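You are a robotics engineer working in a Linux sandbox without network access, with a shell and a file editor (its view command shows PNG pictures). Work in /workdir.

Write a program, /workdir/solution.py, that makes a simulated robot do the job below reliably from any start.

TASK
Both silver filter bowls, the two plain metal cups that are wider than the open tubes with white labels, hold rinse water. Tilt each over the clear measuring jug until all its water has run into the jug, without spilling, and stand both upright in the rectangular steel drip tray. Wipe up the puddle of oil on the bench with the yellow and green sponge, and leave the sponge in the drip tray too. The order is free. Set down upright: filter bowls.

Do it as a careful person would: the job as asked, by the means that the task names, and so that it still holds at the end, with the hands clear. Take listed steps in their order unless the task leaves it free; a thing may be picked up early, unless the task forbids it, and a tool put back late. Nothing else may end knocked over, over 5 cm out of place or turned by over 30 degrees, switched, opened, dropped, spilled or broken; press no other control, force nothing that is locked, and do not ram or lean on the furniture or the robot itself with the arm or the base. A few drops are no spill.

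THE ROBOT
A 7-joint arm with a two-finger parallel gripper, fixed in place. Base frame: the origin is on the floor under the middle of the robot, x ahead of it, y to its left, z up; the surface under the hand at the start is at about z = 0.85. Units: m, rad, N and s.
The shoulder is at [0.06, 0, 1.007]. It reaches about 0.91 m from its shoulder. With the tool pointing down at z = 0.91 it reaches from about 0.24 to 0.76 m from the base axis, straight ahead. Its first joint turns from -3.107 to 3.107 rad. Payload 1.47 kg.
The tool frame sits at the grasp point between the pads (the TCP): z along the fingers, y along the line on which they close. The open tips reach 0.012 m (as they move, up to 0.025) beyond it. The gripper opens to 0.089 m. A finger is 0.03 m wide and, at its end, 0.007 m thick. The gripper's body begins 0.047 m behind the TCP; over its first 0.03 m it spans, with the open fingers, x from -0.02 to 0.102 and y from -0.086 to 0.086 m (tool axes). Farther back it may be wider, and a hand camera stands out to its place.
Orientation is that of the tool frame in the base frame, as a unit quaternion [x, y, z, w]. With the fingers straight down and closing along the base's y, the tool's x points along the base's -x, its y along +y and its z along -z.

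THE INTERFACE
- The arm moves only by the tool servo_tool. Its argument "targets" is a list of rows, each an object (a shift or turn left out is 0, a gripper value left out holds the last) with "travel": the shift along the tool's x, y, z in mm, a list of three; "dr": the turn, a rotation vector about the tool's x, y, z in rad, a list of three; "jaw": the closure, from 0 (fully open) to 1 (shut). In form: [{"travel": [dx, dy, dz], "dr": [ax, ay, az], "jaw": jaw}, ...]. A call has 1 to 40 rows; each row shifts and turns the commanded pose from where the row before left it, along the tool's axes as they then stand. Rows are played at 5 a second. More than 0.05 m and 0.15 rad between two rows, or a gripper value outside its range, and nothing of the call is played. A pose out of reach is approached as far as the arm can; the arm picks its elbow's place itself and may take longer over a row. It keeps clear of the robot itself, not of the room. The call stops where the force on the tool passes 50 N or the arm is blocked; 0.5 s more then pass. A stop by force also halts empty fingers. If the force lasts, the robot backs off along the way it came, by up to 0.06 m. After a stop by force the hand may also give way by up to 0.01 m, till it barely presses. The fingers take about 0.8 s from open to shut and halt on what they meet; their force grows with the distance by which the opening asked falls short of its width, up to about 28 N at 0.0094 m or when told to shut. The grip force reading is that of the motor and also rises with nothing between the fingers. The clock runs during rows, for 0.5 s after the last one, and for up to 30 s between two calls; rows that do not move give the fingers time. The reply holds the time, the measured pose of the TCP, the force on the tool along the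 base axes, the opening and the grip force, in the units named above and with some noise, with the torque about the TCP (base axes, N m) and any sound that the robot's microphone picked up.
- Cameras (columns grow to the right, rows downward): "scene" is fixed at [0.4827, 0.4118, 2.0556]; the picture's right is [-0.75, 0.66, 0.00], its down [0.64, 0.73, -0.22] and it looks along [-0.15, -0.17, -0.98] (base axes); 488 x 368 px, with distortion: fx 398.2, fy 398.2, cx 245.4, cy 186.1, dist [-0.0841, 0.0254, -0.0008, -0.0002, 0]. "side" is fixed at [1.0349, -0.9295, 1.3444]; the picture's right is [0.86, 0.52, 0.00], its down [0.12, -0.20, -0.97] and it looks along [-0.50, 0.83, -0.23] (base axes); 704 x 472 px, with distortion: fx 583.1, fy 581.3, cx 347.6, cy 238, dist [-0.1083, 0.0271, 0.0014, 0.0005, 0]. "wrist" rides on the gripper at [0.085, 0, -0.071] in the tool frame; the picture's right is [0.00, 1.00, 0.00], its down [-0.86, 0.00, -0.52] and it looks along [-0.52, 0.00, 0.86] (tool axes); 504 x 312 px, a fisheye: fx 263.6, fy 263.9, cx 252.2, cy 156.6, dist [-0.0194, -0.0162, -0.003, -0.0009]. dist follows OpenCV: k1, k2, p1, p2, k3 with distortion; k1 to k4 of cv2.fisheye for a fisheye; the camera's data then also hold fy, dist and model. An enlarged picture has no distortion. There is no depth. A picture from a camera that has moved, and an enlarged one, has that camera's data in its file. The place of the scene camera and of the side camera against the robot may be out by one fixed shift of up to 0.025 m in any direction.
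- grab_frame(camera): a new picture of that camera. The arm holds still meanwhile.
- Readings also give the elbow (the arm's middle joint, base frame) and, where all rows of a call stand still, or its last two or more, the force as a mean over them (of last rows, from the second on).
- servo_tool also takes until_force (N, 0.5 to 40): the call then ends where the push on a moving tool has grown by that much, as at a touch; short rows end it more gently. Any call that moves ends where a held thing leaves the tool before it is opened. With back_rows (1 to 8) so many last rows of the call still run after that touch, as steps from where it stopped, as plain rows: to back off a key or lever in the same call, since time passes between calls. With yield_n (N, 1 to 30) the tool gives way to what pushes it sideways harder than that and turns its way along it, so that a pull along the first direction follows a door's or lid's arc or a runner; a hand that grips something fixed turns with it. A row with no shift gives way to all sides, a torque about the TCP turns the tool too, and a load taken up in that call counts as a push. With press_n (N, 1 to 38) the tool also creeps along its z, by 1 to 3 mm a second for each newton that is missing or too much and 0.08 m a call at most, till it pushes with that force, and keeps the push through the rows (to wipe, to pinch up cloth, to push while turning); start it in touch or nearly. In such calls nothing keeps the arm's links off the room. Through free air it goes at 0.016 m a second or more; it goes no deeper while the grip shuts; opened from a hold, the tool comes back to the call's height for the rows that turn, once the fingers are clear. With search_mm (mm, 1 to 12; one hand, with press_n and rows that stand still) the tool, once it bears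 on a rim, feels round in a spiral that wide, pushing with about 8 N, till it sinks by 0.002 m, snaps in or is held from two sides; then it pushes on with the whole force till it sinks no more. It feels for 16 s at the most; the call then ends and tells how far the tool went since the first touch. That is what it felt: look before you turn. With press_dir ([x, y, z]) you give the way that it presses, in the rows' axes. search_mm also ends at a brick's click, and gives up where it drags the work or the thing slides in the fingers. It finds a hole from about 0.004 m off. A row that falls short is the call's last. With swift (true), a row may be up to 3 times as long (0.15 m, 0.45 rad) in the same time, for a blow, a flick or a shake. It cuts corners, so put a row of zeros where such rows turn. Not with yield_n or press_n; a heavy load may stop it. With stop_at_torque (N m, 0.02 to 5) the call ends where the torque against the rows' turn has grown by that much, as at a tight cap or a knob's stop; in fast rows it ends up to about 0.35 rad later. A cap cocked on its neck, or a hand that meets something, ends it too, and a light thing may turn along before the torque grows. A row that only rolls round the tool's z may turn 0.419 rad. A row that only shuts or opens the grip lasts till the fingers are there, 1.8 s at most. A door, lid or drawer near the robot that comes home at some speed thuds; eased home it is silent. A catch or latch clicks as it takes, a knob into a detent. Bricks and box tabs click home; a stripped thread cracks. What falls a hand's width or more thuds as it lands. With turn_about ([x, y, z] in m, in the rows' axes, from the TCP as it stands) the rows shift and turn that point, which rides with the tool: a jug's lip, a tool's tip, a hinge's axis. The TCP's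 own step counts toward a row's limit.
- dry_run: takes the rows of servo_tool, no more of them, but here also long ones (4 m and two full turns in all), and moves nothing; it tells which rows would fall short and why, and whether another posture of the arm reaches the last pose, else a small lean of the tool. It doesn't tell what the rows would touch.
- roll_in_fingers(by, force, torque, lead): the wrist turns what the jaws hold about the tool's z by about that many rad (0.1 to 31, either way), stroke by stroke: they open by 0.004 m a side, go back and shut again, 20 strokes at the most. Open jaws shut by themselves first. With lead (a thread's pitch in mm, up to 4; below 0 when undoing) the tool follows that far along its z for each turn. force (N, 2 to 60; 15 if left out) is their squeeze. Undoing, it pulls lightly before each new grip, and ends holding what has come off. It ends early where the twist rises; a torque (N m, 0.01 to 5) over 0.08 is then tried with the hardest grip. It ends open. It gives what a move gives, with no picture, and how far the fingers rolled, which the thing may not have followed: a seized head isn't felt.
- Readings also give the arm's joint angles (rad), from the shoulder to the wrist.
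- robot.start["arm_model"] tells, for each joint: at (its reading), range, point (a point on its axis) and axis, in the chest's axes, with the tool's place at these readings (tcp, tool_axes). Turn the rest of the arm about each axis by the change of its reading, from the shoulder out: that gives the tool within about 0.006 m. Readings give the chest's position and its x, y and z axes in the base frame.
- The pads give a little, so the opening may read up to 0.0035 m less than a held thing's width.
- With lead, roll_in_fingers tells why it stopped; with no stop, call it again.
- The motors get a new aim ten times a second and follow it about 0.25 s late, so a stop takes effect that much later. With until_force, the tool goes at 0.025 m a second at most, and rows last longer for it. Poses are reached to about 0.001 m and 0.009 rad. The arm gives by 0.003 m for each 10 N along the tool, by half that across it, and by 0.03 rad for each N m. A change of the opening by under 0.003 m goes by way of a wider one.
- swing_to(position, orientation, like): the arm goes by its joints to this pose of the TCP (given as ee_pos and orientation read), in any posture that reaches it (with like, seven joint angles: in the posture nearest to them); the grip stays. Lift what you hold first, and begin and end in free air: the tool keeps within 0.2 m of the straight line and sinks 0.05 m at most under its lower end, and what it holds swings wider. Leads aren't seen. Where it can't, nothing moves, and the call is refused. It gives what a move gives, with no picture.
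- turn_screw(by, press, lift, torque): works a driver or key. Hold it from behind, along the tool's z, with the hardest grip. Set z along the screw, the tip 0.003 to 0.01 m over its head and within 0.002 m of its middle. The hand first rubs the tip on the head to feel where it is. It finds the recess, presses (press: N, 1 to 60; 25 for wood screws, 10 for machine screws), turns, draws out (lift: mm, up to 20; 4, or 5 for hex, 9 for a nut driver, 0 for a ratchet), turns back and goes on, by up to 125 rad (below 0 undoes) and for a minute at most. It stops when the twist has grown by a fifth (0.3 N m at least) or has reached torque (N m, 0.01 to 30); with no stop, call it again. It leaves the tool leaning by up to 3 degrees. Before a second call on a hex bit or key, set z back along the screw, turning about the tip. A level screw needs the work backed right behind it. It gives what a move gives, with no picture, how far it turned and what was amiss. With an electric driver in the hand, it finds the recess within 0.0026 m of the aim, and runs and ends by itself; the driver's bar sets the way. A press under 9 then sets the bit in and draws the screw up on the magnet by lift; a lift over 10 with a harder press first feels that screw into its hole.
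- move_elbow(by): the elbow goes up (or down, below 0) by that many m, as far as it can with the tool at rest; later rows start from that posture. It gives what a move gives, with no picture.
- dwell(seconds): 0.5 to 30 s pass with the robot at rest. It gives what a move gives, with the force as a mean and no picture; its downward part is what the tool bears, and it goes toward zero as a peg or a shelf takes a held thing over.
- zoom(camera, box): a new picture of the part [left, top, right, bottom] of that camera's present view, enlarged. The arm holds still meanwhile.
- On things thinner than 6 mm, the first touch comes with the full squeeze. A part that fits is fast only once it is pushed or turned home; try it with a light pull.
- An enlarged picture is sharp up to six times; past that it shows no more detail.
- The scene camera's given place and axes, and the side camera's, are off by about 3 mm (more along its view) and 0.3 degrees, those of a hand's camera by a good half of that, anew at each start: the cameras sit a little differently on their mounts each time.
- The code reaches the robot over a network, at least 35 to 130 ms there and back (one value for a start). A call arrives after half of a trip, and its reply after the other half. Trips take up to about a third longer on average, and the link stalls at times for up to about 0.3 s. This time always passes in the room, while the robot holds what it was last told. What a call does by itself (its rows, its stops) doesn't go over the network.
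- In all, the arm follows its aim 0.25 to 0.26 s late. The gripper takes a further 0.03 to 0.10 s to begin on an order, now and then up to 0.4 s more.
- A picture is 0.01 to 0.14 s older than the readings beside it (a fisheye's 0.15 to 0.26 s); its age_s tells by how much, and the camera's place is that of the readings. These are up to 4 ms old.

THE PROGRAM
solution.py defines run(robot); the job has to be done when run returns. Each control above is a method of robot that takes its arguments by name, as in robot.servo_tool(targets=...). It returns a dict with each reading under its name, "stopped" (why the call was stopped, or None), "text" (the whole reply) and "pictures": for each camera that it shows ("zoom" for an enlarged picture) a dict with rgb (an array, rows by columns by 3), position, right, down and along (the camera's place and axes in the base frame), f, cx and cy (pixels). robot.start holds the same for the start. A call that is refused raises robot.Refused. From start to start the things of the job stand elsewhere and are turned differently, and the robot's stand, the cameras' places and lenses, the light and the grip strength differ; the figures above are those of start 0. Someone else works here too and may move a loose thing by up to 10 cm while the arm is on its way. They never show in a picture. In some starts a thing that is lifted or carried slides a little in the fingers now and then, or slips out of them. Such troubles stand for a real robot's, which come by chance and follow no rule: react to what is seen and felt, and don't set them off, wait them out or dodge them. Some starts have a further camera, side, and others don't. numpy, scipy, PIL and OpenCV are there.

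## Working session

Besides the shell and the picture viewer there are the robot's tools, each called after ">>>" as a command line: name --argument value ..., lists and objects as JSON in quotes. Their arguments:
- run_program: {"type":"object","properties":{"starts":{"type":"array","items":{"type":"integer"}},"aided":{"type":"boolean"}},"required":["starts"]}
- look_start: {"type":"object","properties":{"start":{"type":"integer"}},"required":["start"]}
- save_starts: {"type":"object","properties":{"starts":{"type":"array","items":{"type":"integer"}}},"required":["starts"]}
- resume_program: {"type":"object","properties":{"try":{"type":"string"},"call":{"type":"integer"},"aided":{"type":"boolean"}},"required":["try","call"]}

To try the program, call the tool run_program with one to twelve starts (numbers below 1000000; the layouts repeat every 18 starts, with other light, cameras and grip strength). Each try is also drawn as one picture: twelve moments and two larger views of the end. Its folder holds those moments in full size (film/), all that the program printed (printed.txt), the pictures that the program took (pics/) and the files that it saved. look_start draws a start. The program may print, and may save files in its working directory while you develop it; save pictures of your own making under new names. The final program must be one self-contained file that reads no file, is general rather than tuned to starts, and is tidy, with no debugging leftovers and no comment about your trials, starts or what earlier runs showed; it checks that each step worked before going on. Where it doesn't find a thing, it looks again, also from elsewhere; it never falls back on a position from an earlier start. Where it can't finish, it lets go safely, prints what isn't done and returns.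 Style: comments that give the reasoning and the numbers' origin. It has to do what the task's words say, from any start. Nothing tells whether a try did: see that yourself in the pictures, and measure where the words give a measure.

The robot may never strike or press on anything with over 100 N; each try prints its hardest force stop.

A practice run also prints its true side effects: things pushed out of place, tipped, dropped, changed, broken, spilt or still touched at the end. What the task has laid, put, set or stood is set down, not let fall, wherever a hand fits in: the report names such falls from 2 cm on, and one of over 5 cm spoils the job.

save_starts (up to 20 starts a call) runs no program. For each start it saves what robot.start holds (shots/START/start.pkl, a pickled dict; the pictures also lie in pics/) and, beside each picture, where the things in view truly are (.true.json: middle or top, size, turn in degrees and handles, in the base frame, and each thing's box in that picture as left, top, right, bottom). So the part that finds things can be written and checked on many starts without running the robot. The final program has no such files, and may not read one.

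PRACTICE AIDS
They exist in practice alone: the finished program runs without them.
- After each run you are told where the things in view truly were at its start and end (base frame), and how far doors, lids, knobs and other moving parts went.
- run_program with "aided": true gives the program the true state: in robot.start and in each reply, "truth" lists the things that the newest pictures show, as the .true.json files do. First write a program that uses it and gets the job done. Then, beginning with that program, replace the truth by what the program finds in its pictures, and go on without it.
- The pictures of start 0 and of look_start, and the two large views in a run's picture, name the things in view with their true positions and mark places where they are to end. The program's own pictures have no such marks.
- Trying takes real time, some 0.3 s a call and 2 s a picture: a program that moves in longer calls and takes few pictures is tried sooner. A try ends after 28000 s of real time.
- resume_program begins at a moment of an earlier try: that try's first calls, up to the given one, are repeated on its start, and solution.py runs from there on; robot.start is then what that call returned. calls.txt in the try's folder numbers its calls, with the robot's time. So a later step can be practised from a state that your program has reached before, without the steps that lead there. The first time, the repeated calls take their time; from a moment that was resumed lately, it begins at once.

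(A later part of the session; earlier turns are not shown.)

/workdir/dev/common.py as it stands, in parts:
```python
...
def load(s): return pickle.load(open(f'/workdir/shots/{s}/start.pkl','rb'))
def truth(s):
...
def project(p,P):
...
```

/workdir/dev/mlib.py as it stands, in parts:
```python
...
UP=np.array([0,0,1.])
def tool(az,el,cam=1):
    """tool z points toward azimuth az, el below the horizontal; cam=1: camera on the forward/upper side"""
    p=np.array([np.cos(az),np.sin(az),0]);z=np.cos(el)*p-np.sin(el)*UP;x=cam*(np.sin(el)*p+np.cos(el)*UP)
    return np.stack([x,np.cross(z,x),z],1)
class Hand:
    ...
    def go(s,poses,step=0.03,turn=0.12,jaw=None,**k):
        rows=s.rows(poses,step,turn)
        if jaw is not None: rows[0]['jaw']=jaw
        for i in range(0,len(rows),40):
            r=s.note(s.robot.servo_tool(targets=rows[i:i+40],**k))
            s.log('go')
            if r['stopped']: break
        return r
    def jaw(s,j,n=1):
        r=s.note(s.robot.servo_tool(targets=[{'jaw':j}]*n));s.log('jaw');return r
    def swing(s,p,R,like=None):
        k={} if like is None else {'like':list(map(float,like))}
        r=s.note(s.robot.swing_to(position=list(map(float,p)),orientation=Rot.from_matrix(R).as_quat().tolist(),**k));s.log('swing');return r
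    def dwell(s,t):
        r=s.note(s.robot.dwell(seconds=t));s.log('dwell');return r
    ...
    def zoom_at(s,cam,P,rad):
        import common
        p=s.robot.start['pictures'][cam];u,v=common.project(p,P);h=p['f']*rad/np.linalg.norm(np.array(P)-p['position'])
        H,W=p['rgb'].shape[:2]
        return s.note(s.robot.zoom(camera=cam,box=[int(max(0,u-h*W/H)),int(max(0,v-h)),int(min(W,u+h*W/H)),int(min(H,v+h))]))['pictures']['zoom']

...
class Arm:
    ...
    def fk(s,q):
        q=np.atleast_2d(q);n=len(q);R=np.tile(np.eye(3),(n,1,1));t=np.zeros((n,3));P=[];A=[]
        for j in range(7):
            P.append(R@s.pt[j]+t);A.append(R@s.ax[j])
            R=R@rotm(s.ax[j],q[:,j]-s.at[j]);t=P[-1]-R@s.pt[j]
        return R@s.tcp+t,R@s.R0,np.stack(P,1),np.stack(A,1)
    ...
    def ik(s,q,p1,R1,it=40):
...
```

View /workdir/dev/m.png

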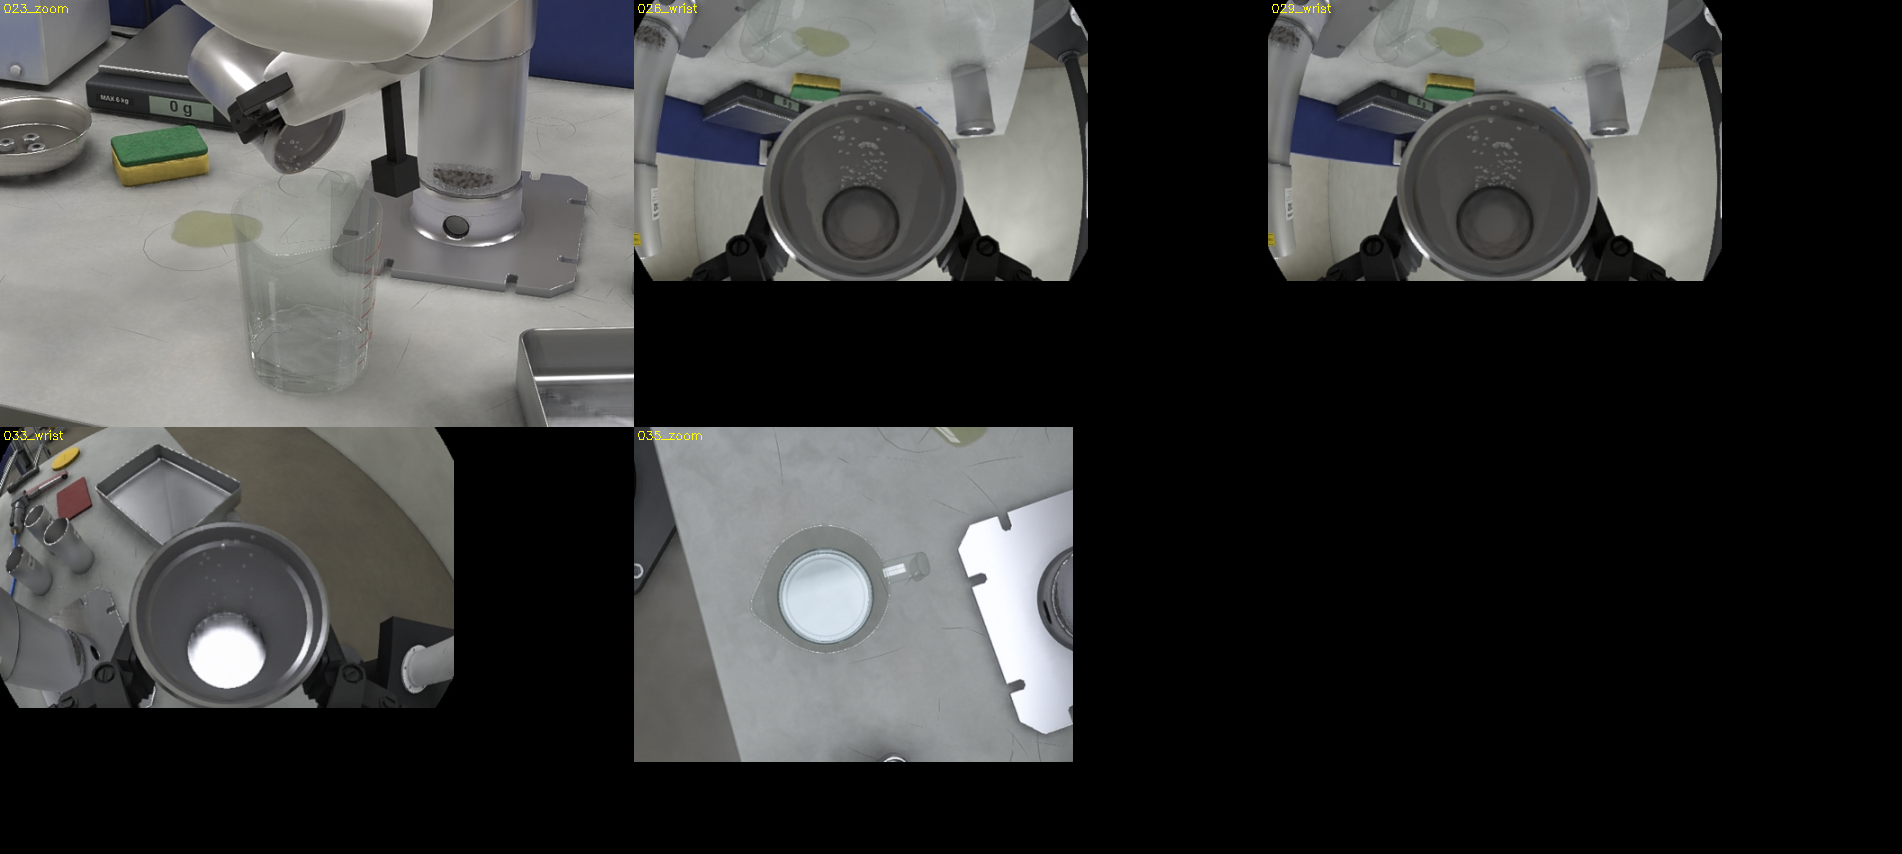

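```bash
cd /workdir/dev; cat > ikcmp.py <<'E'
from mlib import *
import common,pickle
np.set_printoptions(precision=2,suppress=True,linewidth=150)
arm=Arm(common.load(7));rec=[r for r in pickle.load(open('../runs/004_start7/rec.pkl','rb')) if r[0]!='dwell']
q=rec[0][3]
for a,b in zip(rec,rec[1:]):
    w=Rot.from_matrix(a[2].T@b[2]).as_rotvec();q1=a[3]
    for s in np.linspace(0,1,21)[1:]:
        p=a[1]+s*(b[1]-a[1]);R=a[2]@Rot.from_rotvec(s*w).as_matrix()
        q,e=arm.ik(q,p,R,3);q1,e=arm.ik(q1,p,R,3)
    print(b[3],'step err',q1[0]-b[3],'cum',np.abs(q[0]-b[3]).max().round(2),'fk',(1000*(arm.fk(b[3])[0][0]-b[1])).round(1))
E
python3 ikcmp.py | awk 'NR<7||NR%3==0||NR>19'
cd ..; cat > solution.py <<'E'
import sys,pickle; sys.path.insert(0,'/workdir/dev')
from mlib import *
D=np.radians
def run(robot):
    h=Hand(robot);arm=Arm(robot.start)
    t=[t for t in h.truth if t['name']=='sponge'][0];c=np.array(t['corners']);S=np.array(t['centre'])
    e=max([c[1]-c[0],c[2]-c[1]],key=np.linalg.norm);az=np.arctan2(e[1],e[0])
    if np.cos(az-np.arctan2(S[1],S[0]))>0: az+=np.pi
    R=tool(az,np.pi/2);O=np.array([0.548,0.392-0.01,0.85]);O=np.array([0.54,0.262,0.85])
    h.zoom_at('scene',O,0.15)
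    h.swing([S[0],S[1],1.1],R);robot.grab_frame(camera='wrist')
    h.go([([S[0],S[1],0.92],R)],jaw=0.1);robot.grab_frame(camera='wrist')
    h.go([([S[0],S[1],0.881],R)],step=0.01)
    h.jaw(0.36);h.jaw(0.42);h.jaw(0.5);h.zoom_at('side',S,0.1);robot.grab_frame(camera='wrist')
    h.go([([S[0],S[1],0.95],R)]);h.dwell(3);robot.grab_frame(camera='wrist')
    a=np.array([np.cos(az),np.sin(az),0]);b=np.cross(UP,a)
    P=O+0.07*b
    h.go([([P[0],P[1],0.95],R),([P[0],P[1],0.892],R)]);robot.grab_frame(camera='wrist')
    h.go([([P[0],P[1],0.87],R)],step=0.002,until_force=4);h.dwell(1);h.zoom_at('side',P,0.1)
    z=h.p[2];P=O-0.07*b
    h.go([([P[0],P[1],z],R)],step=0.008,press_n=5);h.zoom_at('side',O,0.1);robot.grab_frame(camera='wrist')
    h.go([([P[0],P[1],1.1],R),([0.35,0.1,1.1],R),([0.35,-0.2,1.1],R)]);h.zoom_at('scene',O,0.15);h.dwell(3)
E
```

```text
[ 0.5   0.41  0.43  1.71 -0.59  2.04  2.74] step err [ 0.02 -0.   -0.03 -0.    0.   -0.   -0.01] cum 0.03 fk [-0.5 -0.4 -0.1]
[ 0.41  0.29  0.4   1.97 -0.59  1.86  2.74] step err [-0.01 -0.    0.01  0.   -0.   -0.    0.  ] cum 0.02 fk [ 0.1 -0.5 -0.1]
[ 0.41  0.29  0.4   1.97 -0.59  1.86  2.74] step err [ 0. -0.  0. -0. -0.  0. -0.] cum 0.02 fk [ 0.1 -0.3 -0.1]
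[ 0.44  0.14  0.41  1.69 -0.65  2.21  2.46] step err [-0.01  0.    0.01 -0.   -0.    0.    0.  ] cum 0.01 fk [-0.5 -0.1  0.3]
[ 0.34  0.13  0.34  1.76 -0.97  1.75  2.06] step err [-0.01  0.    0.01  0.   -0.   -0.    0.  ] cum 0.0 fk [-0.3  0.3  0.2]
[ 0.3   0.1   0.33  1.72 -0.84  1.69  2.01] step err [ 0.  0.  0. -0. -0.  0. -0.] cum 0.0 fk [-0.2 -0.3  0.3]
[ 0.17  0.    0.23  1.73 -0.35  1.47  1.75] step err [-0.  0. -0. -0.  0.  0. -0.] cum 0.0 fk [-0.   0.5  0. ]
[ 0.04 -0.01  0.08  1.76  0.17  1.42  1.39] step err [ 0.  0. -0. -0. -0.  0. -0.] cum 0.0 fk [-0.8  0.  -0.7]
[-0.13  0.14 -0.04  1.64  0.63  1.67  1.1 ] step err [-0. -0.  0. -0. -0. -0.  0.] cum 0.01 fk [-0.1  0.5 -0.2]
[-0.07  0.08 -0.02  1.68  0.49  1.57  1.19] step err [-0.  0.  0. -0. -0. -0. -0.] cum 0.01 fk [-0.2 -0.4 -0. ]
[ 0.22  0.03  0.26  1.7  -0.51  1.55  1.83] step err [-0.  0. -0. -0.  0.  0. -0.] cum 0.01 fk [-0.5  0.3 -0.2]
[ 0.35  0.13  0.33  1.76 -0.98  1.76  2.07] step err [-0. -0.  0. -0.  0. -0. -0.] cum 0.01 fk [-0.4 -0.1 -0.7]
[-0.57  0.47  0.26  1.53 -0.62  0.12  0.52] step err [-0.   -0.    0.   -0.    0.01  0.   -0.01] cum 0.01 fk [-0.2 -0.4 -0.5]
[-0.14  0.71 -0.37  1.6  -0.72 -0.28  0.87] step err [-0.01 -0.    0.02  0.01  0.04  0.   -0.05] cum 0.05 fk [0.3 1.2 0.6]
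[-0.11  0.74 -0.41  1.62 -0.69 -0.32  0.86] step err [ 0.  0. -0. -0. -0.  0.  0.] cum 0.05 fk [-0.4  0.  -0.8]
[-0.12  0.74 -0.4   1.61 -0.69 -0.31  0.86] step err [-0.  0.  0. -0. -0. -0. -0.] cum 0.04 fk [ 0.   0.8 -0.5]
[ 0.08  0.49 -0.59  1.94 -0.65 -0.38  0.8 ] step err [ 0.01  0.   -0.01 -0.   -0.01 -0.    0.01] cum 0.03 fk [-0.4 -0.6 -0.1]
[-0.46  0.27  0.06  1.87 -0.72 -0.05  0.68] step err [ 0.   -0.    0.    0.    0.01  0.   -0.01] cum 0.03 fk [-0.1 -0.3  0.1]
```

>>> run_program --starts '[7]' --aided true

```text
start 7: the program crashed; ended at 0 s after 2 calls; force stops 0; side effects: sponge was laid on the spill, not wiped over it; picture: runs/006_start7/film.png
truly, at the start (base frame, m): filter bowl middle [0.376, 0.12, 0.91], turned -25.0 degrees; measuring jug middle [0.541, 0.032, 0.922], turned 45.0 degrees; drip tray top [0.755, -0.225, 0.854], turned 155.0 degrees; filter bowl middle [0.269, 0.269, 0.91], turned -174.0 degrees; sponge middle [0.541, 0.411, 0.866]
truly, at the end (base frame, m): filter bowl middle [0.376, 0.12, 0.91], turned -25.0 degrees; measuring jug middle [0.541, 0.032, 0.922], turned 45.0 degrees; drip tray top [0.755, -0.225, 0.854], turned 155.0 degrees; filter bowl middle [0.269, 0.269, 0.91], turned -174.0 degrees; sponge middle [0.541, 0.411, 0.866]
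Traceback (most recent call last):
  File "solution.py", line 11, in run
    h.swing([S[0],S[1],1.1],R);robot.grab_frame(camera='wrist')
    ~~~~~~~^^^^^^^^^^^^^^^^^^^
  File "/workdir/dev/mlib.py", line 40, in swing
    r=s.note(s.robot.swing_to(position=list(map(float,p)),orientation=Rot.from_matrix(R).as_quat().tolist(),**k));s.log('swing');return r
             ~~~~~~~~~~~~~~~~^^^^^^^^^^^^^^^^^^^^^^^^^^^^^^^^^^^^^^^^^^^^^^^^^^^^^^^^^^^^^^^^^^^^^^^^^^^^^^^^^^^
Refused: it found no way there; nothing moved
```

```bash
cd /workdir; sed -i "s/h.swing(\[S\[0\],S\[1\],1.1\],R)/h.swing([S[0]-0.1,S[1]-0.1,1.15],R);h.go([([S[0],S[1],1.02],R)])/" solution.py; cat >> dev/mlib.py <<'E'
def _log(s,w):
    r=s.last
    print(w,r['clock'],r['ee_pos'],'F',r.get('mean force',r['force']),'T',r['wrist_torque'],r['opening'],r['grip_force'],[l for l in r['text'].split('\n') if not l.startswith(('clock','ee_pos','orient','force','mean force','wrist_t','opening','grip_f','joint','elbow','chest'))] or '')
Hand.log=_log
E
```

```text
(no output)
```

>>> run_program --starts '[7]' --aided true

```text
start 7: the program ran to its end; ended at 39 s after 26 calls; force stops 0; side effects: sponge is still touched; picture: runs/007_start7/film.png
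truly, at the start (base frame, m): filter bowl middle [0.376, 0.12, 0.91], turned -25.0 degrees; measuring jug middle [0.541, 0.032, 0.922], turned 45.0 degrees; drip tray top [0.755, -0.225, 0.854], turned 155.0 degrees; filter bowl middle [0.269, 0.269, 0.91], turned -174.0 degrees; sponge middle [0.541, 0.411, 0.866]
truly, at the end (base frame, m): filter bowl middle [0.376, 0.12, 0.91], turned -25.0 degrees; measuring jug middle [0.541, 0.032, 0.922], turned 45.0 degrees; drip tray top [0.755, -0.225, 0.854], turned 155.0 degrees; filter bowl middle [0.269, 0.269, 0.91], turned -174.0 degrees; sponge middle [0.353, -0.2, 1.075]
truly, parts that move: tare key slides from 0 (shut) to 2 (open) mm: -0 at the start, -0 to -0 on the way, -0 at the end; ultrasonic bath timer knob turns from 0 (shut) to 270 (open) degrees: 0 at the start, 0 to 0 on the way, 0 at the end; ultrasonic bath power button slides from 0 (shut) to 2 (open) mm: -0 at the start, -0 to -0 on the way, -0 at the end
swing 1.5 [0.4408, 0.3111, 1.1497] F [-0.2, -0.1, 0.0] T [0.04, 0.01, -0.03] 0.0888 0.0 
go 4.3 [0.5406, 0.4113, 1.0206] F [0.6, 0.6, -0.1] T [0.03, 0.02, -0.02] 0.0888 0.1 
go 6.6 [0.5422, 0.4129, 0.9198] F [-0.2, -0.1, 0.0] T [0.01, 0.02, -0.01] 0.0798 0.0 
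go 8.2 [0.5408, 0.4093, 0.8818] F [0.0, 0.1, 0.2] T [0.01, 0.02, -0.01] 0.0798 0.1 
jaw 9.4 [0.5407, 0.4095, 0.8823] F [-0.34, -0.09, 0.88] T [0.02, -0.01, 0.0] 0.0582 4.1 
jaw 11.2 [0.541, 0.4096, 0.8827] F [-0.04, 0.07, 2.83] T [0.0, 0.03, -0.01] 0.0543 5.6 
jaw 12.2 [0.5413, 0.4097, 0.8838] F [-0.14, -0.08, 3.75] T [-0.01, 0.01, -0.01] 0.0467 8.2 
go 13.9 [0.5391, 0.4104, 0.9483] F [0.1, 0.7, 0.1] T [0.01, 0.01, 0.0] 0.0466 6.5 
dwell 17.5 [0.539, 0.4104, 0.9481] F [0.12, 0.04, -0.07] T [-0.02, 0.02, 0.0] 0.0466 6.9 
go 20.3 [0.5327, 0.1938, 0.8944] F [0.3, 0.1, 0.1] T [0.02, -0.01, -0.02] 0.0466 6.8 
go 22.6 [0.5339, 0.1931, 0.8854] F [0.2, 0.4, 2.2] T [0.05, 0.02, 0.03] 0.0466 7.7 ["stopped in row 8: the force on the tool changed by as much as was asked; the commanded pose now lies on the row's line, as far along as the tool got"]
dwell 24.2 [0.5339, 0.193, 0.8853] F [-0.6, 0.16, 2.23] T [-0.01, -0.02, 0.05] 0.0466 7.2 
go 28.6 [0.55, 0.3289, 0.8823] F [-0.9, -2.6, 4.2] T [-0.05, 0.01, -0.02] 0.0469 7.6 
go 35.6 [0.354, -0.1997, 1.0956] F [0.4, 1.3, 0.3] T [-0.05, 0.03, -0.01] 0.0467 7.0 
dwell 39.4 [0.3529, -0.2006, 1.0957] F [0.0, 0.01, -0.17] T [0.01, 0.0, 0.01] 0.0467 6.4
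```

```bash
cd /workdir/runs/007_start7/pics; python3 - <<'E'
import cv2,glob,numpy as np
fs=[f for f in sorted(glob.glob('*.png')) if not f.startswith('000')]
ims=[]
for f in fs:
    i=cv2.resize(cv2.imread(f),(440,300),interpolation=cv2.INTER_AREA);cv2.putText(i,f,(3,12),0,0.4,(0,255,255));ims.append(i)
while len(ims)%4: ims.append(ims[0]*0)
cv2.imwrite('/workdir/dev/m.png',np.vstack([np.hstack(ims[i:i+4]) for i in range(0,len(ims),4)]))
E
```

```text
(no output)
```

View /workdir/dev/m.png

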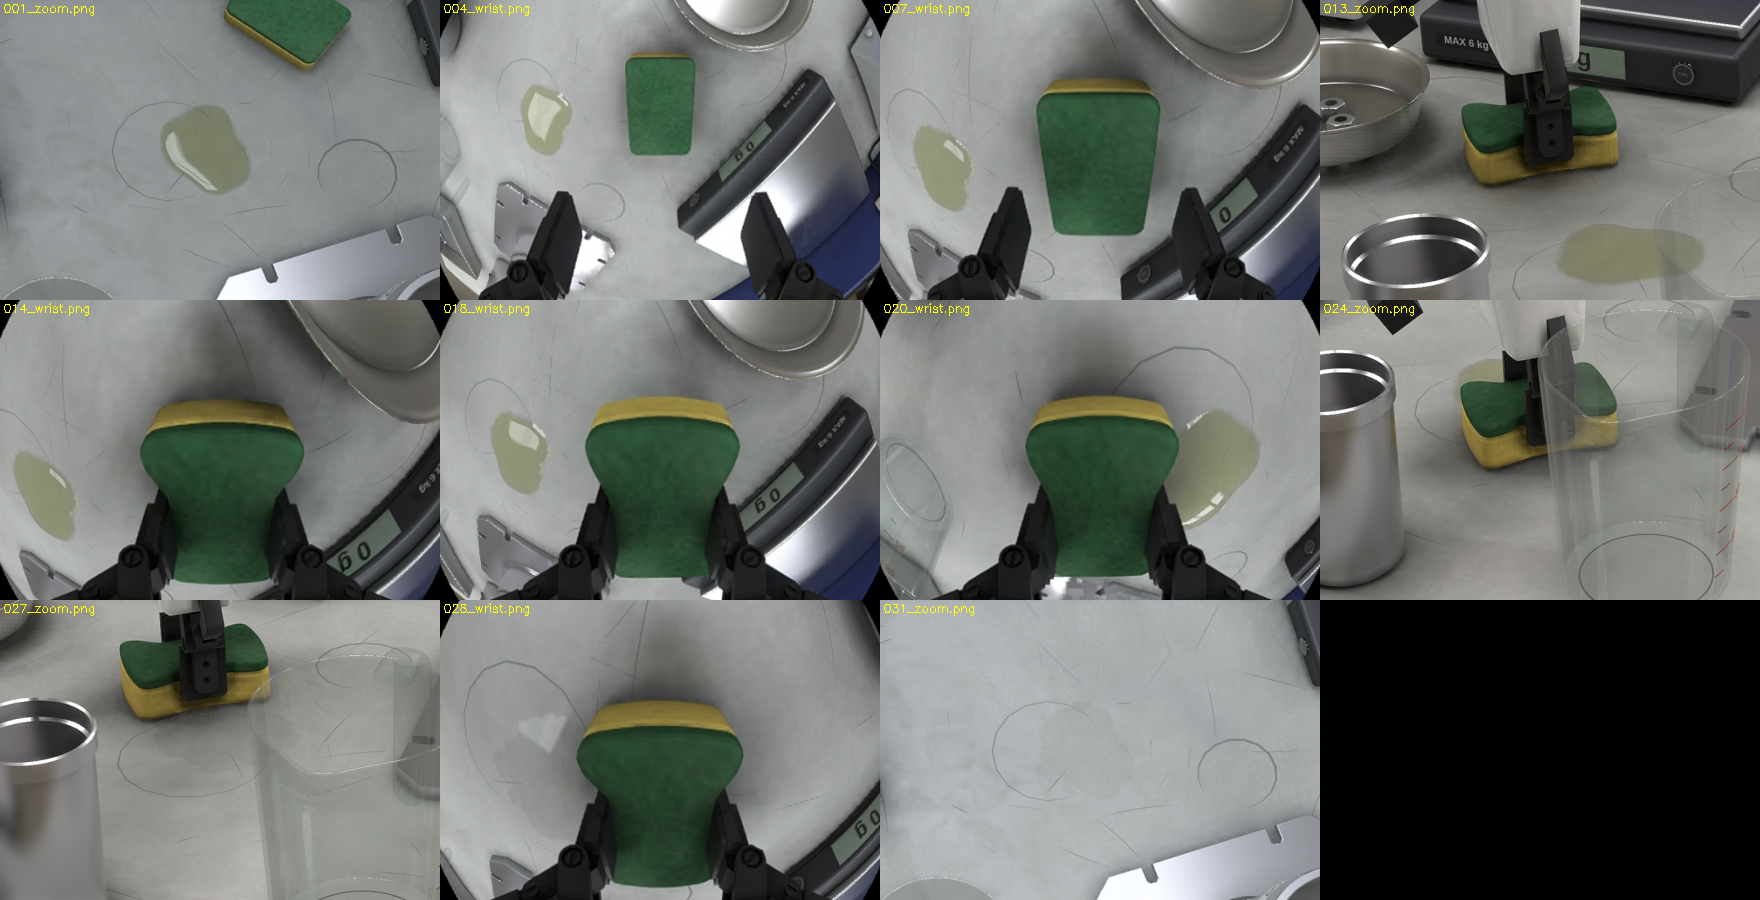

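```bash
cd /workdir/dev; cat > mast.py <<'E'
from common import *
ims=[]
for s,c in ((0,'side'),(3,'side'),(5,'side'),(8,'side'),(10,'side'),(13,'scene'),(16,'scene'),(4,'scene')):
    p=load(s)['pictures'][c];im=p['rgb'][:,:,::-1].copy()
    for z in np.arange(0.74,1.8,0.1):
        a=np.linspace(0,6.3,30);uv=project(p,np.stack([-0.08+0.035*np.cos(a),0.17+0.035*np.sin(a),z+0*a],-1))
        cv2.polylines(im,[uv.round().astype(np.int32)],True,(0,255,255),1)
    ims.append(cv2.resize(im,(440,310),interpolation=cv2.INTER_AREA))
cv2.imwrite('m.png',np.vstack([np.hstack(ims[:4]),np.hstack(ims[4:])]))
E
python3 mast.py
```

```text
(no output)
```

View /workdir/dev/m.png

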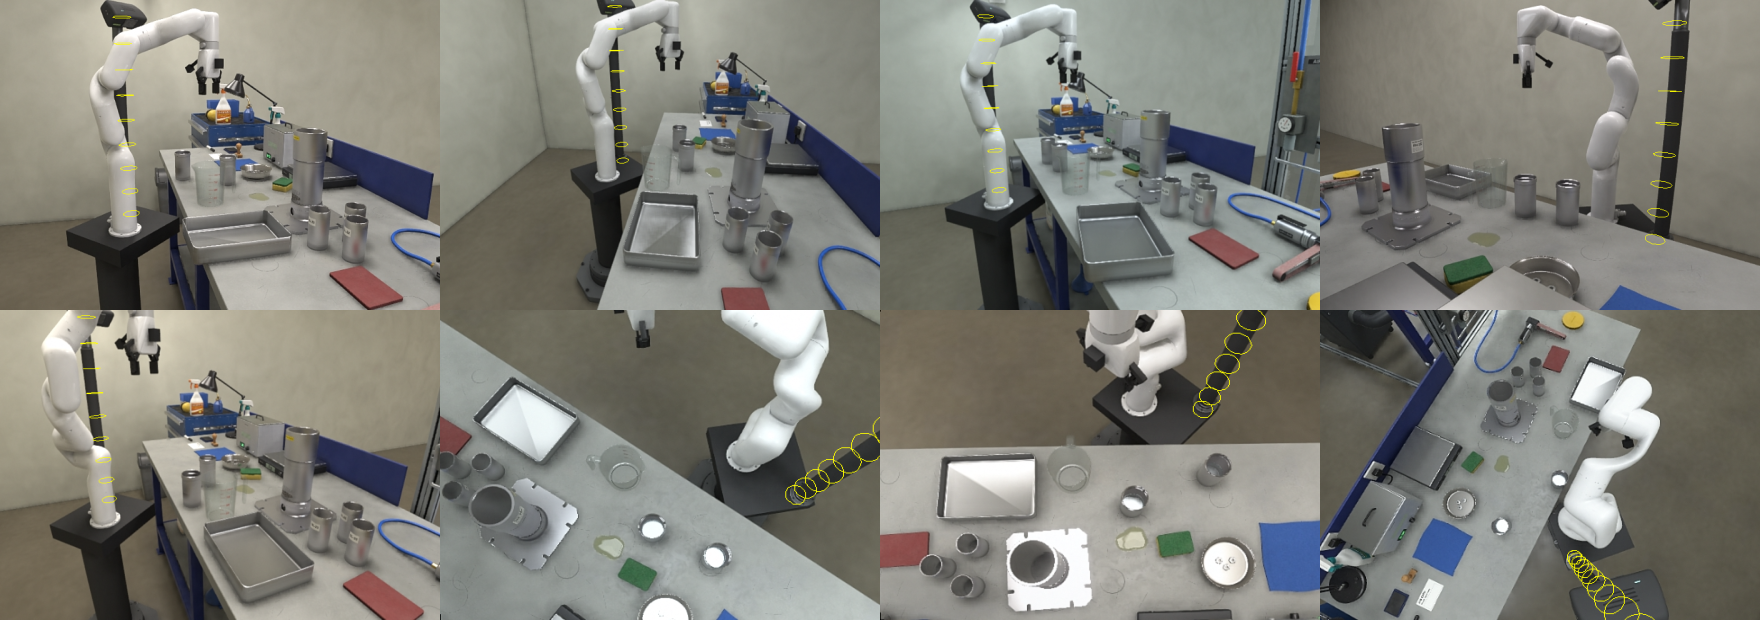

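```bash
mkdir -p /workdir/src; cd /workdir/src; cat > 10_head.py <<'E'
"""Empty both filter bowls into the jug, stand them in the drip tray, wipe up the oil and
leave the sponge in the tray.

The overhead camera tells roughly where things are. Each is then measured with the hand's
camera, once more just before it is used, since it may have been moved meanwhile. Every motion
is chosen among many candidates, which are first played on a model of the arm and the bench.

Units are m, rad, N and s, in the base frame. A pose is (x, y, z, yaw, dip): the fingers point
toward the heading yaw and dip below the level, they close along a level line, and the hand's
camera is on their upper or forward side.
"""
from dataclasses import dataclass, replace

import cv2
import numpy as np
from scipy import ndimage, optimize
from scipy.spatial.transform import Rotation

rad = np.radians

# Sizes of the things, measured on enlarged pictures of them.
BENCH = 0.85                            # height of the bench top, from the task
BOWL_R, BOWL_H = 0.037, 0.12            # the collar at the rim; the body is 2 mm slimmer
JUG_R, JUG_H = 0.06, 0.145              # at the mouth
HANDLE_OUT, HANDLE_H = 0.112, 0.135     # how far the jug's handle stands from its axis, its top
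TRAY_HALF, TRAY_H = np.array([0.14, 0.10]), 0.05
TRAY_FLOOR = BENCH + 0.004
SPONGE_HALF, SPONGE_H = np.array([0.045, 0.03]), 0.032

# Radius and height of the upright round things. The last three are only kept clear of.
ROUND = {"bowl": (BOWL_R, BOWL_H), "jug": (JUG_R, JUG_H), "tube": (0.031, 0.11),
         "housing": (0.055, 0.29), "dish": (0.076, 0.042)}

# The robot: from the task's figures, and its stand as the cameras show it.
SHOULDER = np.array([0.06, 0.0, 1.007])
MAST = np.array([-0.08, 0.17])
CAMERA_ON_TOOL = np.array([0.085, 0.0, -0.071])
CAMERA_DIP = rad(31)                    # it looks this much steeper than the fingers point
FULL_OPENING = 0.089
UP = np.array([0.0, 0.0, 1.0])


class Trouble(Exception):
    """A step did not go as planned; the message tells what was seen or felt."""


@dataclass
class Thing:
    kind: str
    xy: np.ndarray
    yaw: float | None = None            # long side of tray or sponge, handle of the jug
    score: float = 1.0                  # how well the pictures bear it out


def heading(angle):
    """Level unit vectors (x, y) toward these angles."""
    return np.stack([np.cos(angle), np.sin(angle)], -1)


def polar(xy):
    """Distance and bearing from the arm's first axis."""
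    d = np.asarray(xy)[..., :2] - SHOULDER[:2]
    return np.hypot(d[..., 0], d[..., 1]), np.arctan2(d[..., 1], d[..., 0])


def wrap(angle, period=2 * np.pi):
    return (angle + period / 2) % period - period / 2


def to_local(xy, centre, yaw):
    """Coordinates along and across a thing that lies at centre, turned by yaw."""
    d = np.asarray(xy) - centre
    return np.stack([d @ heading(yaw), d @ heading(yaw + np.pi / 2)], -1)


def from_local(uv, centre, yaw):
    uv = np.asarray(uv)
    return centre + uv[..., :1] * heading(yaw) + uv[..., 1:] * heading(yaw + np.pi / 2)


def box_gap(xy, centre, yaw, half):
    """Distance from a rectangle's outline, below zero inside it."""
    d = np.abs(to_local(xy, centre, yaw)) - half
    return np.linalg.norm(np.maximum(d, 0), axis=-1) + np.minimum(d.max(-1), 0)


E
cat > 20_arm.py <<'E'
# ---------------------------------------------------------------- the arm's model

def tool_axes(pose):
    """Rotation matrices of poses; the columns are the tool's x, y and z."""
    pose = np.asarray(pose)
    c, s = np.cos(pose[..., 3]), np.sin(pose[..., 3])
    cd, sd = np.cos(pose[..., 4]), np.sin(pose[..., 4])
    columns = [(sd * c, sd * s, cd), (s, -c, 0 * c), (cd * c, cd * s, -sd)]
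    return np.stack([np.stack(column, -1) for column in columns], -1)


def pose_with(point_on_tool, place, yaw, dip):
    """The pose that brings a point that rides on the tool to this place."""
    return np.r_[place - tool_axes([0, 0, 0, yaw, dip]) @ point_on_tool, yaw, dip]


def shifted(pose, up=0.0, back=0.0):
    """The pose raised, and drawn back along the fingers."""
    return pose + np.r_[up * UP - back * tool_axes(pose)[:, 2], 0, 0]


def arc(a, b):
    """Poses from a to b that go round the robot's base rather than past it."""
    (ra, ta), (rb, tb) = polar(a), polar(b)
    share = np.linspace(0, 1, 7)[1:, None]
    poses = a + share * (b - a)
    radius, bearing = ra + share * (rb - ra), ta + share[:, 0] * (tb - ta)
    poses[:, :2] = SHOULDER[:2] + radius * heading(bearing)
    return list(poses)


def hand_spheres(opening):
    """The gripper as spheres (x, y, z, radius) in the tool frame; the first 12 are the pads."""
    half = opening / 2
    tip = 0.012 + 0.3 * min(FULL_OPENING - opening, 0.04)   # the tips advance as they close
    pads = [(x, side * (half + 0.007), tip - z, 0.008)
            for x in (-0.008, 0.008) for side in (-1, 1) for z in (0.007, 0.02, 0.033)]
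    links = [(0, side * y, tip - z, 0.012) for side in (-1, 1)
             for y, z in ((half + 0.012, 0.047), (0.045 + half / 2, 0.063),
                          (0.054 + half / 2, 0.079))]
    body = [(0, y, -0.071, 0.025) for y in (-0.028, 0, 0.028)]
    body += [(0, y, z, 0.036) for y in (-0.016, 0.016) for z in (-0.10, -0.135)]
    body += [(0, 0, -0.172, 0.055), (0, 0, -0.215, 0.045), (0, 0, -0.255, 0.05)]
    cameras = [(0.088, 0, -0.074, 0.021), (0.06, 0, -0.105, 0.012), (-0.044, 0, -0.102, 0.028)]
    return np.array(pads + links + body + cameras)


def solids(things):
    """Things as upright solids: (level distance from the outline as a function, top)."""
    def post(xy, radius, height):
        return lambda at: np.linalg.norm(at - xy, axis=-1) - radius, BENCH + height

    out = []
    for t in things:
        if t.kind == "tray":
            out.append((lambda at, t=t: np.abs(box_gap(at, t.xy, t.yaw, TRAY_HALF)) - 0.003,
                        BENCH + TRAY_H))
        elif t.kind == "sponge":
            out.append((lambda at, t=t: box_gap(at, t.xy, t.yaw, SPONGE_HALF), BENCH + SPONGE_H))
        else:
            out.append(post(t.xy, *ROUND[t.kind]))
        if t.kind == "jug" and t.yaw is not None:
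            half = np.array([(HANDLE_OUT - JUG_R) / 2, 0.012])
            middle = t.xy + (JUG_R + half[0]) * heading(t.yaw)
            out.append((lambda at, t=t, m=middle, h=half: box_gap(at, m, t.yaw, h),
                        BENCH + HANDLE_H))
    return out


def solid_gaps(centres, radii, obstacles):
    """For each set of spheres, its least distance from each solid."""
    gaps = []
    for outline, top in obstacles:
        side, above = outline(centres[..., :2]), centres[..., 2] - top
        gap = np.hypot(np.maximum(side, 0), np.maximum(above, 0))
        gaps.append((gap + np.minimum(np.maximum(side, above), 0) - radii).min(-1))
    return gaps


class Arm:
    """Kinematics from arm_model. The controller moves the joints as little as it can for each
    step of the tool, so least-norm steps foretell where the elbow and the wrist will be."""

    def __init__(self, start):
        model, chest = start["arm_model"], np.array(start["chest position"])
        self.at, self.limits = np.array(model["at"]), np.array(model["range"])
        self.points = np.array(model["point"]) + chest
        self.axes = np.array(model["axis"]) / np.linalg.norm(model["axis"], axis=1)[:, None]
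        self.cross = np.cross(self.axes[:, None], -np.eye(3))   # matrices of "axis x ..."
        self.tcp = np.array(model["tcp"]) + chest
        self.tool = Rotation.from_quat(start["orientation"]).as_matrix()
        self.stretch = np.linalg.norm(self.points[[3, 4]] - self.points[[1, 3]], axis=1).sum()

    def forward(self, q):
        """TCP, tool axes, and a point and the axis of each joint, for rows of joint angles."""
        turn, shift = np.tile(np.eye(3), (len(q), 1, 1)), np.zeros((len(q), 3))
        points, axes = [], []
        for j, k in enumerate(self.cross):
            points.append(turn @ self.points[j] + shift)
            axes.append(turn @ self.axes[j])
            angle = (q[:, j] - self.at[j])[:, None, None]
            turn = turn @ (np.eye(3) + np.sin(angle) * k + (1 - np.cos(angle)) * (k @ k))
            shift = points[-1] - turn @ self.points[j]
        return turn @ self.tcp + shift, turn @ self.tool, np.stack(points, 1), np.stack(axes, 1)

    def step(self, q, poses, rounds):
        """Joint angles moved toward the poses by damped least-norm steps."""
        goal = tool_axes(poses)
        for _ in range(rounds):
            tcp, tool, points, axes = self.forward(q)
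            turn = Rotation.from_matrix(goal @ tool.transpose(0, 2, 1)).as_rotvec()
            error = np.concatenate([poses[:, :3] - tcp, turn], 1)[..., None]
            jac_t = np.concatenate([np.cross(axes, tcp[:, None] - points), axes], 2)
            gram = jac_t.transpose(0, 2, 1) @ jac_t + 2e-5 * np.eye(6)
            dq = (jac_t @ np.linalg.solve(gram, error))[..., 0]
            q = q + dq / np.maximum(1, np.abs(dq).max(1, keepdims=True) / 0.3)
        return q

    def gaps(self, links, spheres, obstacles):
        """Least distances of the hand and the arm from each obstacle and from the robot."""
        tcp, tool, points, axes = links
        hand = tcp[:, None] + spheres[:, :3] @ tool.transpose(0, 2, 1)
        wrist, elbow = points[:, 4], points[:, 3]
        near = np.stack([wrist - 0.05 * axes[:, 5], wrist + 0.04 * axes[:, 5],
                         wrist - 0.06 * axes[:, 4] - 0.045 * axes[:, 5],
                         wrist - 0.12 * axes[:, 4]], 1)
        far = np.stack([wrist - d * axes[:, 4] for d in (0.19, 0.26, 0.33)] + [elbow], 1)
        centres = np.concatenate([hand, near, far], 1)
        radii = np.r_[spheres[:, 3], [0.052] * 4, 0.058, 0.065, 0.07, 0.09]
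        gaps = solid_gaps(centres, radii, obstacles)
        gaps.append((centres[:, -8:, 2] - radii[-8:]).min(1) - BENCH - 0.06)  # over flat clutter
        gaps.append((np.linalg.norm(centres[..., :2] - MAST, axis=-1) - radii).min(1) - 0.04)
        head = np.r_[MAST, 1.6]
        gaps.append((np.linalg.norm(centres - head, axis=-1) - radii).min(1) - 0.15)
        # The hand and the wrist against the base and the upper arm, taken as two capsules.
        centres, radii = centres[:, :-4] - SHOULDER, radii[:-4]
        for link, radius in ((np.tile(-0.3 * UP, (len(tcp), 1)), 0.085), (elbow - SHOULDER, 0.085)):
            share = np.einsum("nsk,nk->ns", centres, link) / (link ** 2).sum(1)[:, None]
            nearest = np.clip(share, 0, 1)[..., None] * link[:, None]
            gaps.append((np.linalg.norm(centres - nearest, axis=-1) - radii).min(1) - radius)
        return np.stack(gaps, 1)

    def rate(self, q_now, paths, spheres, obstacles):
        """Plays paths (lists of poses, all from the present one) and gives each one's cost;
        infinite where it is out of reach, meets a joint's limit or would touch something."""
        paths = np.array(paths)
        q = np.tile(q_now, (len(paths), 1))
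        first = self.gaps(self.forward(q[:1]), spheres, obstacles)[0]
        least = np.minimum(0.003, first - 0.002)    # a path may lead out of a tight place
        gaps = np.full((len(paths), len(first)), 1.0)
        spare_angle, spare_reach = np.ones(len(paths)), np.ones(len(paths))
        travel, live = np.zeros(len(paths)), np.arange(len(paths))
        for leg in range(paths.shape[1] - 1):
            change = np.abs(paths[live, leg + 1] - paths[live, leg])
            count = int(np.ceil((change / [0.03, 0.03, 0.03, 0.15, 0.15]).max()))
            for share in np.linspace(0, 1, count + 1)[1:]:
                poses = (1 - share) * paths[live, leg] + share * paths[live, leg + 1]
                moved = self.step(q[live], poses, 3)
                links = self.forward(moved)
                jump = np.abs(moved - q[live]).max(1)
                q[live] = moved
                travel[live] += jump
                gaps[live] = np.minimum(gaps[live], self.gaps(links, spheres, obstacles))
                spare = np.minimum(moved - self.limits[:, 0], self.limits[:, 1] - moved).min(1)
                spare_angle[live] = np.minimum(spare_angle[live], spare)
                spare = self.stretch - np.linalg.norm(links[2][:, 4] - SHOULDER, axis=1)
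                spare_reach[live] = np.minimum(spare_reach[live], spare)
                good = np.linalg.norm(links[0] - poses[:, :3], axis=1) < 0.002
                good &= (gaps[live] > least).all(1) & (jump < 0.6)
                live = live[good & (spare_angle[live] > 0.08) & (spare_reach[live] > 0.003)]
                if not len(live):
                    return np.full(len(paths), np.inf)
        # Room beyond 4 cm, 0.4 rad to a limit or 3 cm to full stretch gains nothing more.
        cost = (4 * (np.maximum(0, 1 - gaps / 0.04) ** 2).sum(1) + 0.1 * travel
                + np.maximum(0, 1 - spare_angle / 0.4) ** 2
                + np.maximum(0, 1 - spare_reach / 0.03) ** 2)
        return np.where(np.isin(np.arange(len(paths)), live), cost, np.inf)


E
cd ../dev; cat > colpos.py <<'E'
from common import *
# rough column foot per layout for offline planning tests only
for s in range(18):
    print(s,[ (t['name'],t['centre'][:2]) for t in truth(s) if 'hous' in t['name']],end=' ')
E
python3 -c "
exec(open('/workdir/src/10_head.py').read()+open('/workdir/src/20_arm.py').read())
import common
d=common.load(7);a=Arm(d)
q=np.array([[0.415,0.293,0.401,1.967,-0.595,1.862,2.738]]);print(a.forward(q)[0],a.stretch)
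print(a.gaps(a.forward(q),hand_spheres(0.089),[]))
for s in range(18):
    d=common.load(s);a=Arm(d);print(a.gaps(a.forward(np.array([d['joint angles']])),hand_spheres(0.089),[]).round(3))
"
```

```text
[[0.37836716 0.13020515 0.93887991]] 0.6487917652728248
[[0.14758282 0.14009645 0.18380119 0.20376783 0.09857631]]
[[0.304 0.095 0.071 0.293 0.099]]
[[0.273 0.196 0.133 0.244 0.099]]
[[0.264 0.238 0.244 0.307 0.099]]
[[0.304 0.086 0.031 0.287 0.099]]
[[0.266 0.065 0.116 0.293 0.099]]
[[0.303 0.095 0.076 0.285 0.099]]
[[0.27  0.053 0.099 0.271 0.099]]
[[0.3   0.107 0.038 0.273 0.099]]
[[0.303 0.059 0.061 0.294 0.099]]
[[0.253 0.253 0.231 0.291 0.099]]
[[0.276 0.21  0.158 0.308 0.099]]
[[0.301 0.029 0.048 0.296 0.099]]
[[0.266 0.233 0.212 0.293 0.099]]
[[0.305 0.095 0.084 0.322 0.099]]
[[0.292 0.164 0.123 0.301 0.099]]
[[0.291 0.167 0.125 0.3   0.099]]
[[0.289 0.166 0.126 0.287 0.099]]
[[0.3   0.124 0.088 0.292 0.099]]
```

```bash
cd /workdir/src; cat > 40_hand.py <<'E'
# ---------------------------------------------------------------- the real hand

class Hand:
    """Turns poses into rows for servo_tool, and keeps the latest readings."""

    def __init__(self, robot):
        self.robot, self.arm = robot, Arm(robot.start)
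        self.reading = robot.start
        self.pose = np.r_[0, 0, 0, np.pi, np.pi / 2]
        self.adopt_measured()

    @property
    def opening(self):
        return self.reading["opening"]

    @property
    def joints(self):
        return np.array(self.reading["joint angles"])

    def measured(self):
        return (np.array(self.reading["ee_pos"]),
                Rotation.from_quat(self.reading["orientation"]).as_matrix())

    def adopt_measured(self):
        """Takes the measured pose for the commanded one, as after a stop."""
        place, self.axes = self.measured()
        x, y, z = self.axes.T
        yaw = np.arctan2(y[0], -y[1])
        # Counted from the bearing, the yaw stays within half a turn, as the last joint does.
        yaw = self.pose[3] + wrap(yaw - self.pose[3])
        self.pose = np.r_[place, yaw, np.arctan2(-z[2], x[2])]

    def move(self, poses, step=0.03, turn=0.13, jaw=None, **options):
        """Goes through the poses with at most step (m) and turn (rad) a row. Returns why it
        stopped early, or None."""
        rows = []
        for goal in poses:
            change = goal - self.pose
            count = max(np.linalg.norm(change[:3]) / step, np.linalg.norm(change[3:]) / turn, 1)
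            for pose in np.linspace(self.pose, goal, int(np.ceil(count - 1e-6)) + 1)[1:]:
                axes = tool_axes(pose)
                rows.append({"travel": (1000 * self.axes.T @ (pose - self.pose)[:3]).tolist(),
                             "dr": Rotation.from_matrix(self.axes.T @ axes).as_rotvec().tolist()})
                self.pose, self.axes = pose, axes
        if jaw is not None:
            rows[0]["jaw"] = jaw
        stopped = None
        while rows and not stopped:
            self.reading = self.robot.servo_tool(targets=rows[:40], **options)
            stopped, rows = self.reading["stopped"], rows[40:]
        # Rows build on the commanded pose, which the arm reaches to about a millimetre.
        place, axes = self.measured()
        miss = np.linalg.norm(place - self.pose[:3])
        twist = Rotation.from_matrix(axes.T @ self.axes).magnitude()
        if stopped or "press_n" in options or miss > 0.003 or twist > 0.02:
            self.adopt_measured()
        if not stopped and "press_n" not in options and (miss > 0.015 or twist > 0.1):
            stopped = f"the arm fell short by {miss:.3f} m and {twist:.2f} rad"
        return stopped

    def go(self, poses, **options):
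        """A move that is expected to run to its end."""
        stopped = self.move(poses, **options)
        if stopped:
            raise Trouble(f"a move was stopped: {stopped}")

    def set_opening(self, width):
        self.reading = self.robot.servo_tool(targets=[{"jaw": 1 - width / FULL_OPENING}])
        return self.opening

    def load(self, seconds):
        """The weight on the tool, as a mean over that time at rest."""
        self.reading = self.robot.dwell(seconds=seconds)
        return -self.reading["mean force"][2]

    def rate(self, paths, things, spheres=None):
        spheres = hand_spheres(self.opening) if spheres is None else spheres
        return self.arm.rate(self.joints, paths, spheres, solids(things))

    def square_up(self):
        """Brings the elbow back into the upright plane of the arm, the tool staying in place:
        least-norm moves let it drift aside, which uses up the joints' range."""
        _, bearing = polar(self.pose)
        seed = np.array([[bearing, -0.2, 0, 1.5, 0, 1.7, bearing - self.pose[3]]])
        like = self.arm.step(seed, self.pose[None], 20)[0]
        if np.abs(like - self.joints).max() < 0.15:
            return
        quaternion = Rotation.from_matrix(self.axes).as_quat()
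        try:
            self.reading = self.robot.swing_to(position=self.pose[:3].tolist(), like=like.tolist(),
                                               orientation=quaternion.tolist())
        except self.robot.Refused:
            return
        self.load(0.5)
        self.adopt_measured()


E
cd ..; cat > dev/collect.py <<'E'
import pickle,sys
sys.path.insert(0,'/workdir/dev')
import common
def run(robot):
    h=Hand(robot);data={'wrist':[],'scene':[],'close':[],'truth':[]}
    _,b=polar(h.pose);h.pose[3]=b+wrap(h.pose[3]-b)
    def at(b,dip,r=0.38,z=1.25): return np.r_[SHOULDER[:2]+r*heading(rad(b)),z,rad(b),rad(dip)]
    def goto(p):
        path=[h.pose]+arc(h.pose,p);c=h.rate([path],[])
        s=h.move(path[1:],step=0.045,turn=0.145)
        if s or not np.isfinite(c[0]): print('cost',c,s,h.joints)
    def keep(k,r,cam):
        data[k].append(r['pictures'][cam]);data['truth']+=[t for t in r['truth'] if t not in data['truth']]
    goto(at(20,80));h.square_up();print(h.joints)
    for i,b in enumerate((80,45,10,-25)):
        for dip in ((45,75),(75,45))[(i+1)%2]:
            goto(at(b,dip));keep('wrist',robot.grab_frame(camera='wrist'),'wrist')
    goto(at(-70,90));print(h.joints)
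    p=robot.start['pictures']['scene'];H,W=p['rgb'].shape[:2]
    keep('close',robot.grab_frame(camera='scene'),'scene')
    for t in list(data['truth']):
        if t['name'] in('measuring jug',) :
            u,v=common.project(p,t['centre']);hh=p['f']*0.17
            u=np.clip(u,hh*4/3,W-hh*4/3);v=np.clip(v,hh,H-hh)
            keep('scene',robot.zoom(camera='scene',box=[int(u-hh*4/3),int(v-hh),int(u+hh*4/3),int(v+hh)]),'zoom');J=np.array(t['centre']);break
    r,b=polar(J);goto(at(np.degrees(b),59,r-0.07,1.1))
    keep('close',robot.grab_frame(camera='wrist'),'wrist')
    keep('close',robot.zoom(camera='wrist',box=[152,20,352,220]),'zoom')
    pickle.dump(data,open('data.pkl','wb'))
E
cat src/10_head.py src/20_arm.py src/40_hand.py dev/collect.py > solution.py
```

```text
(no output)
```

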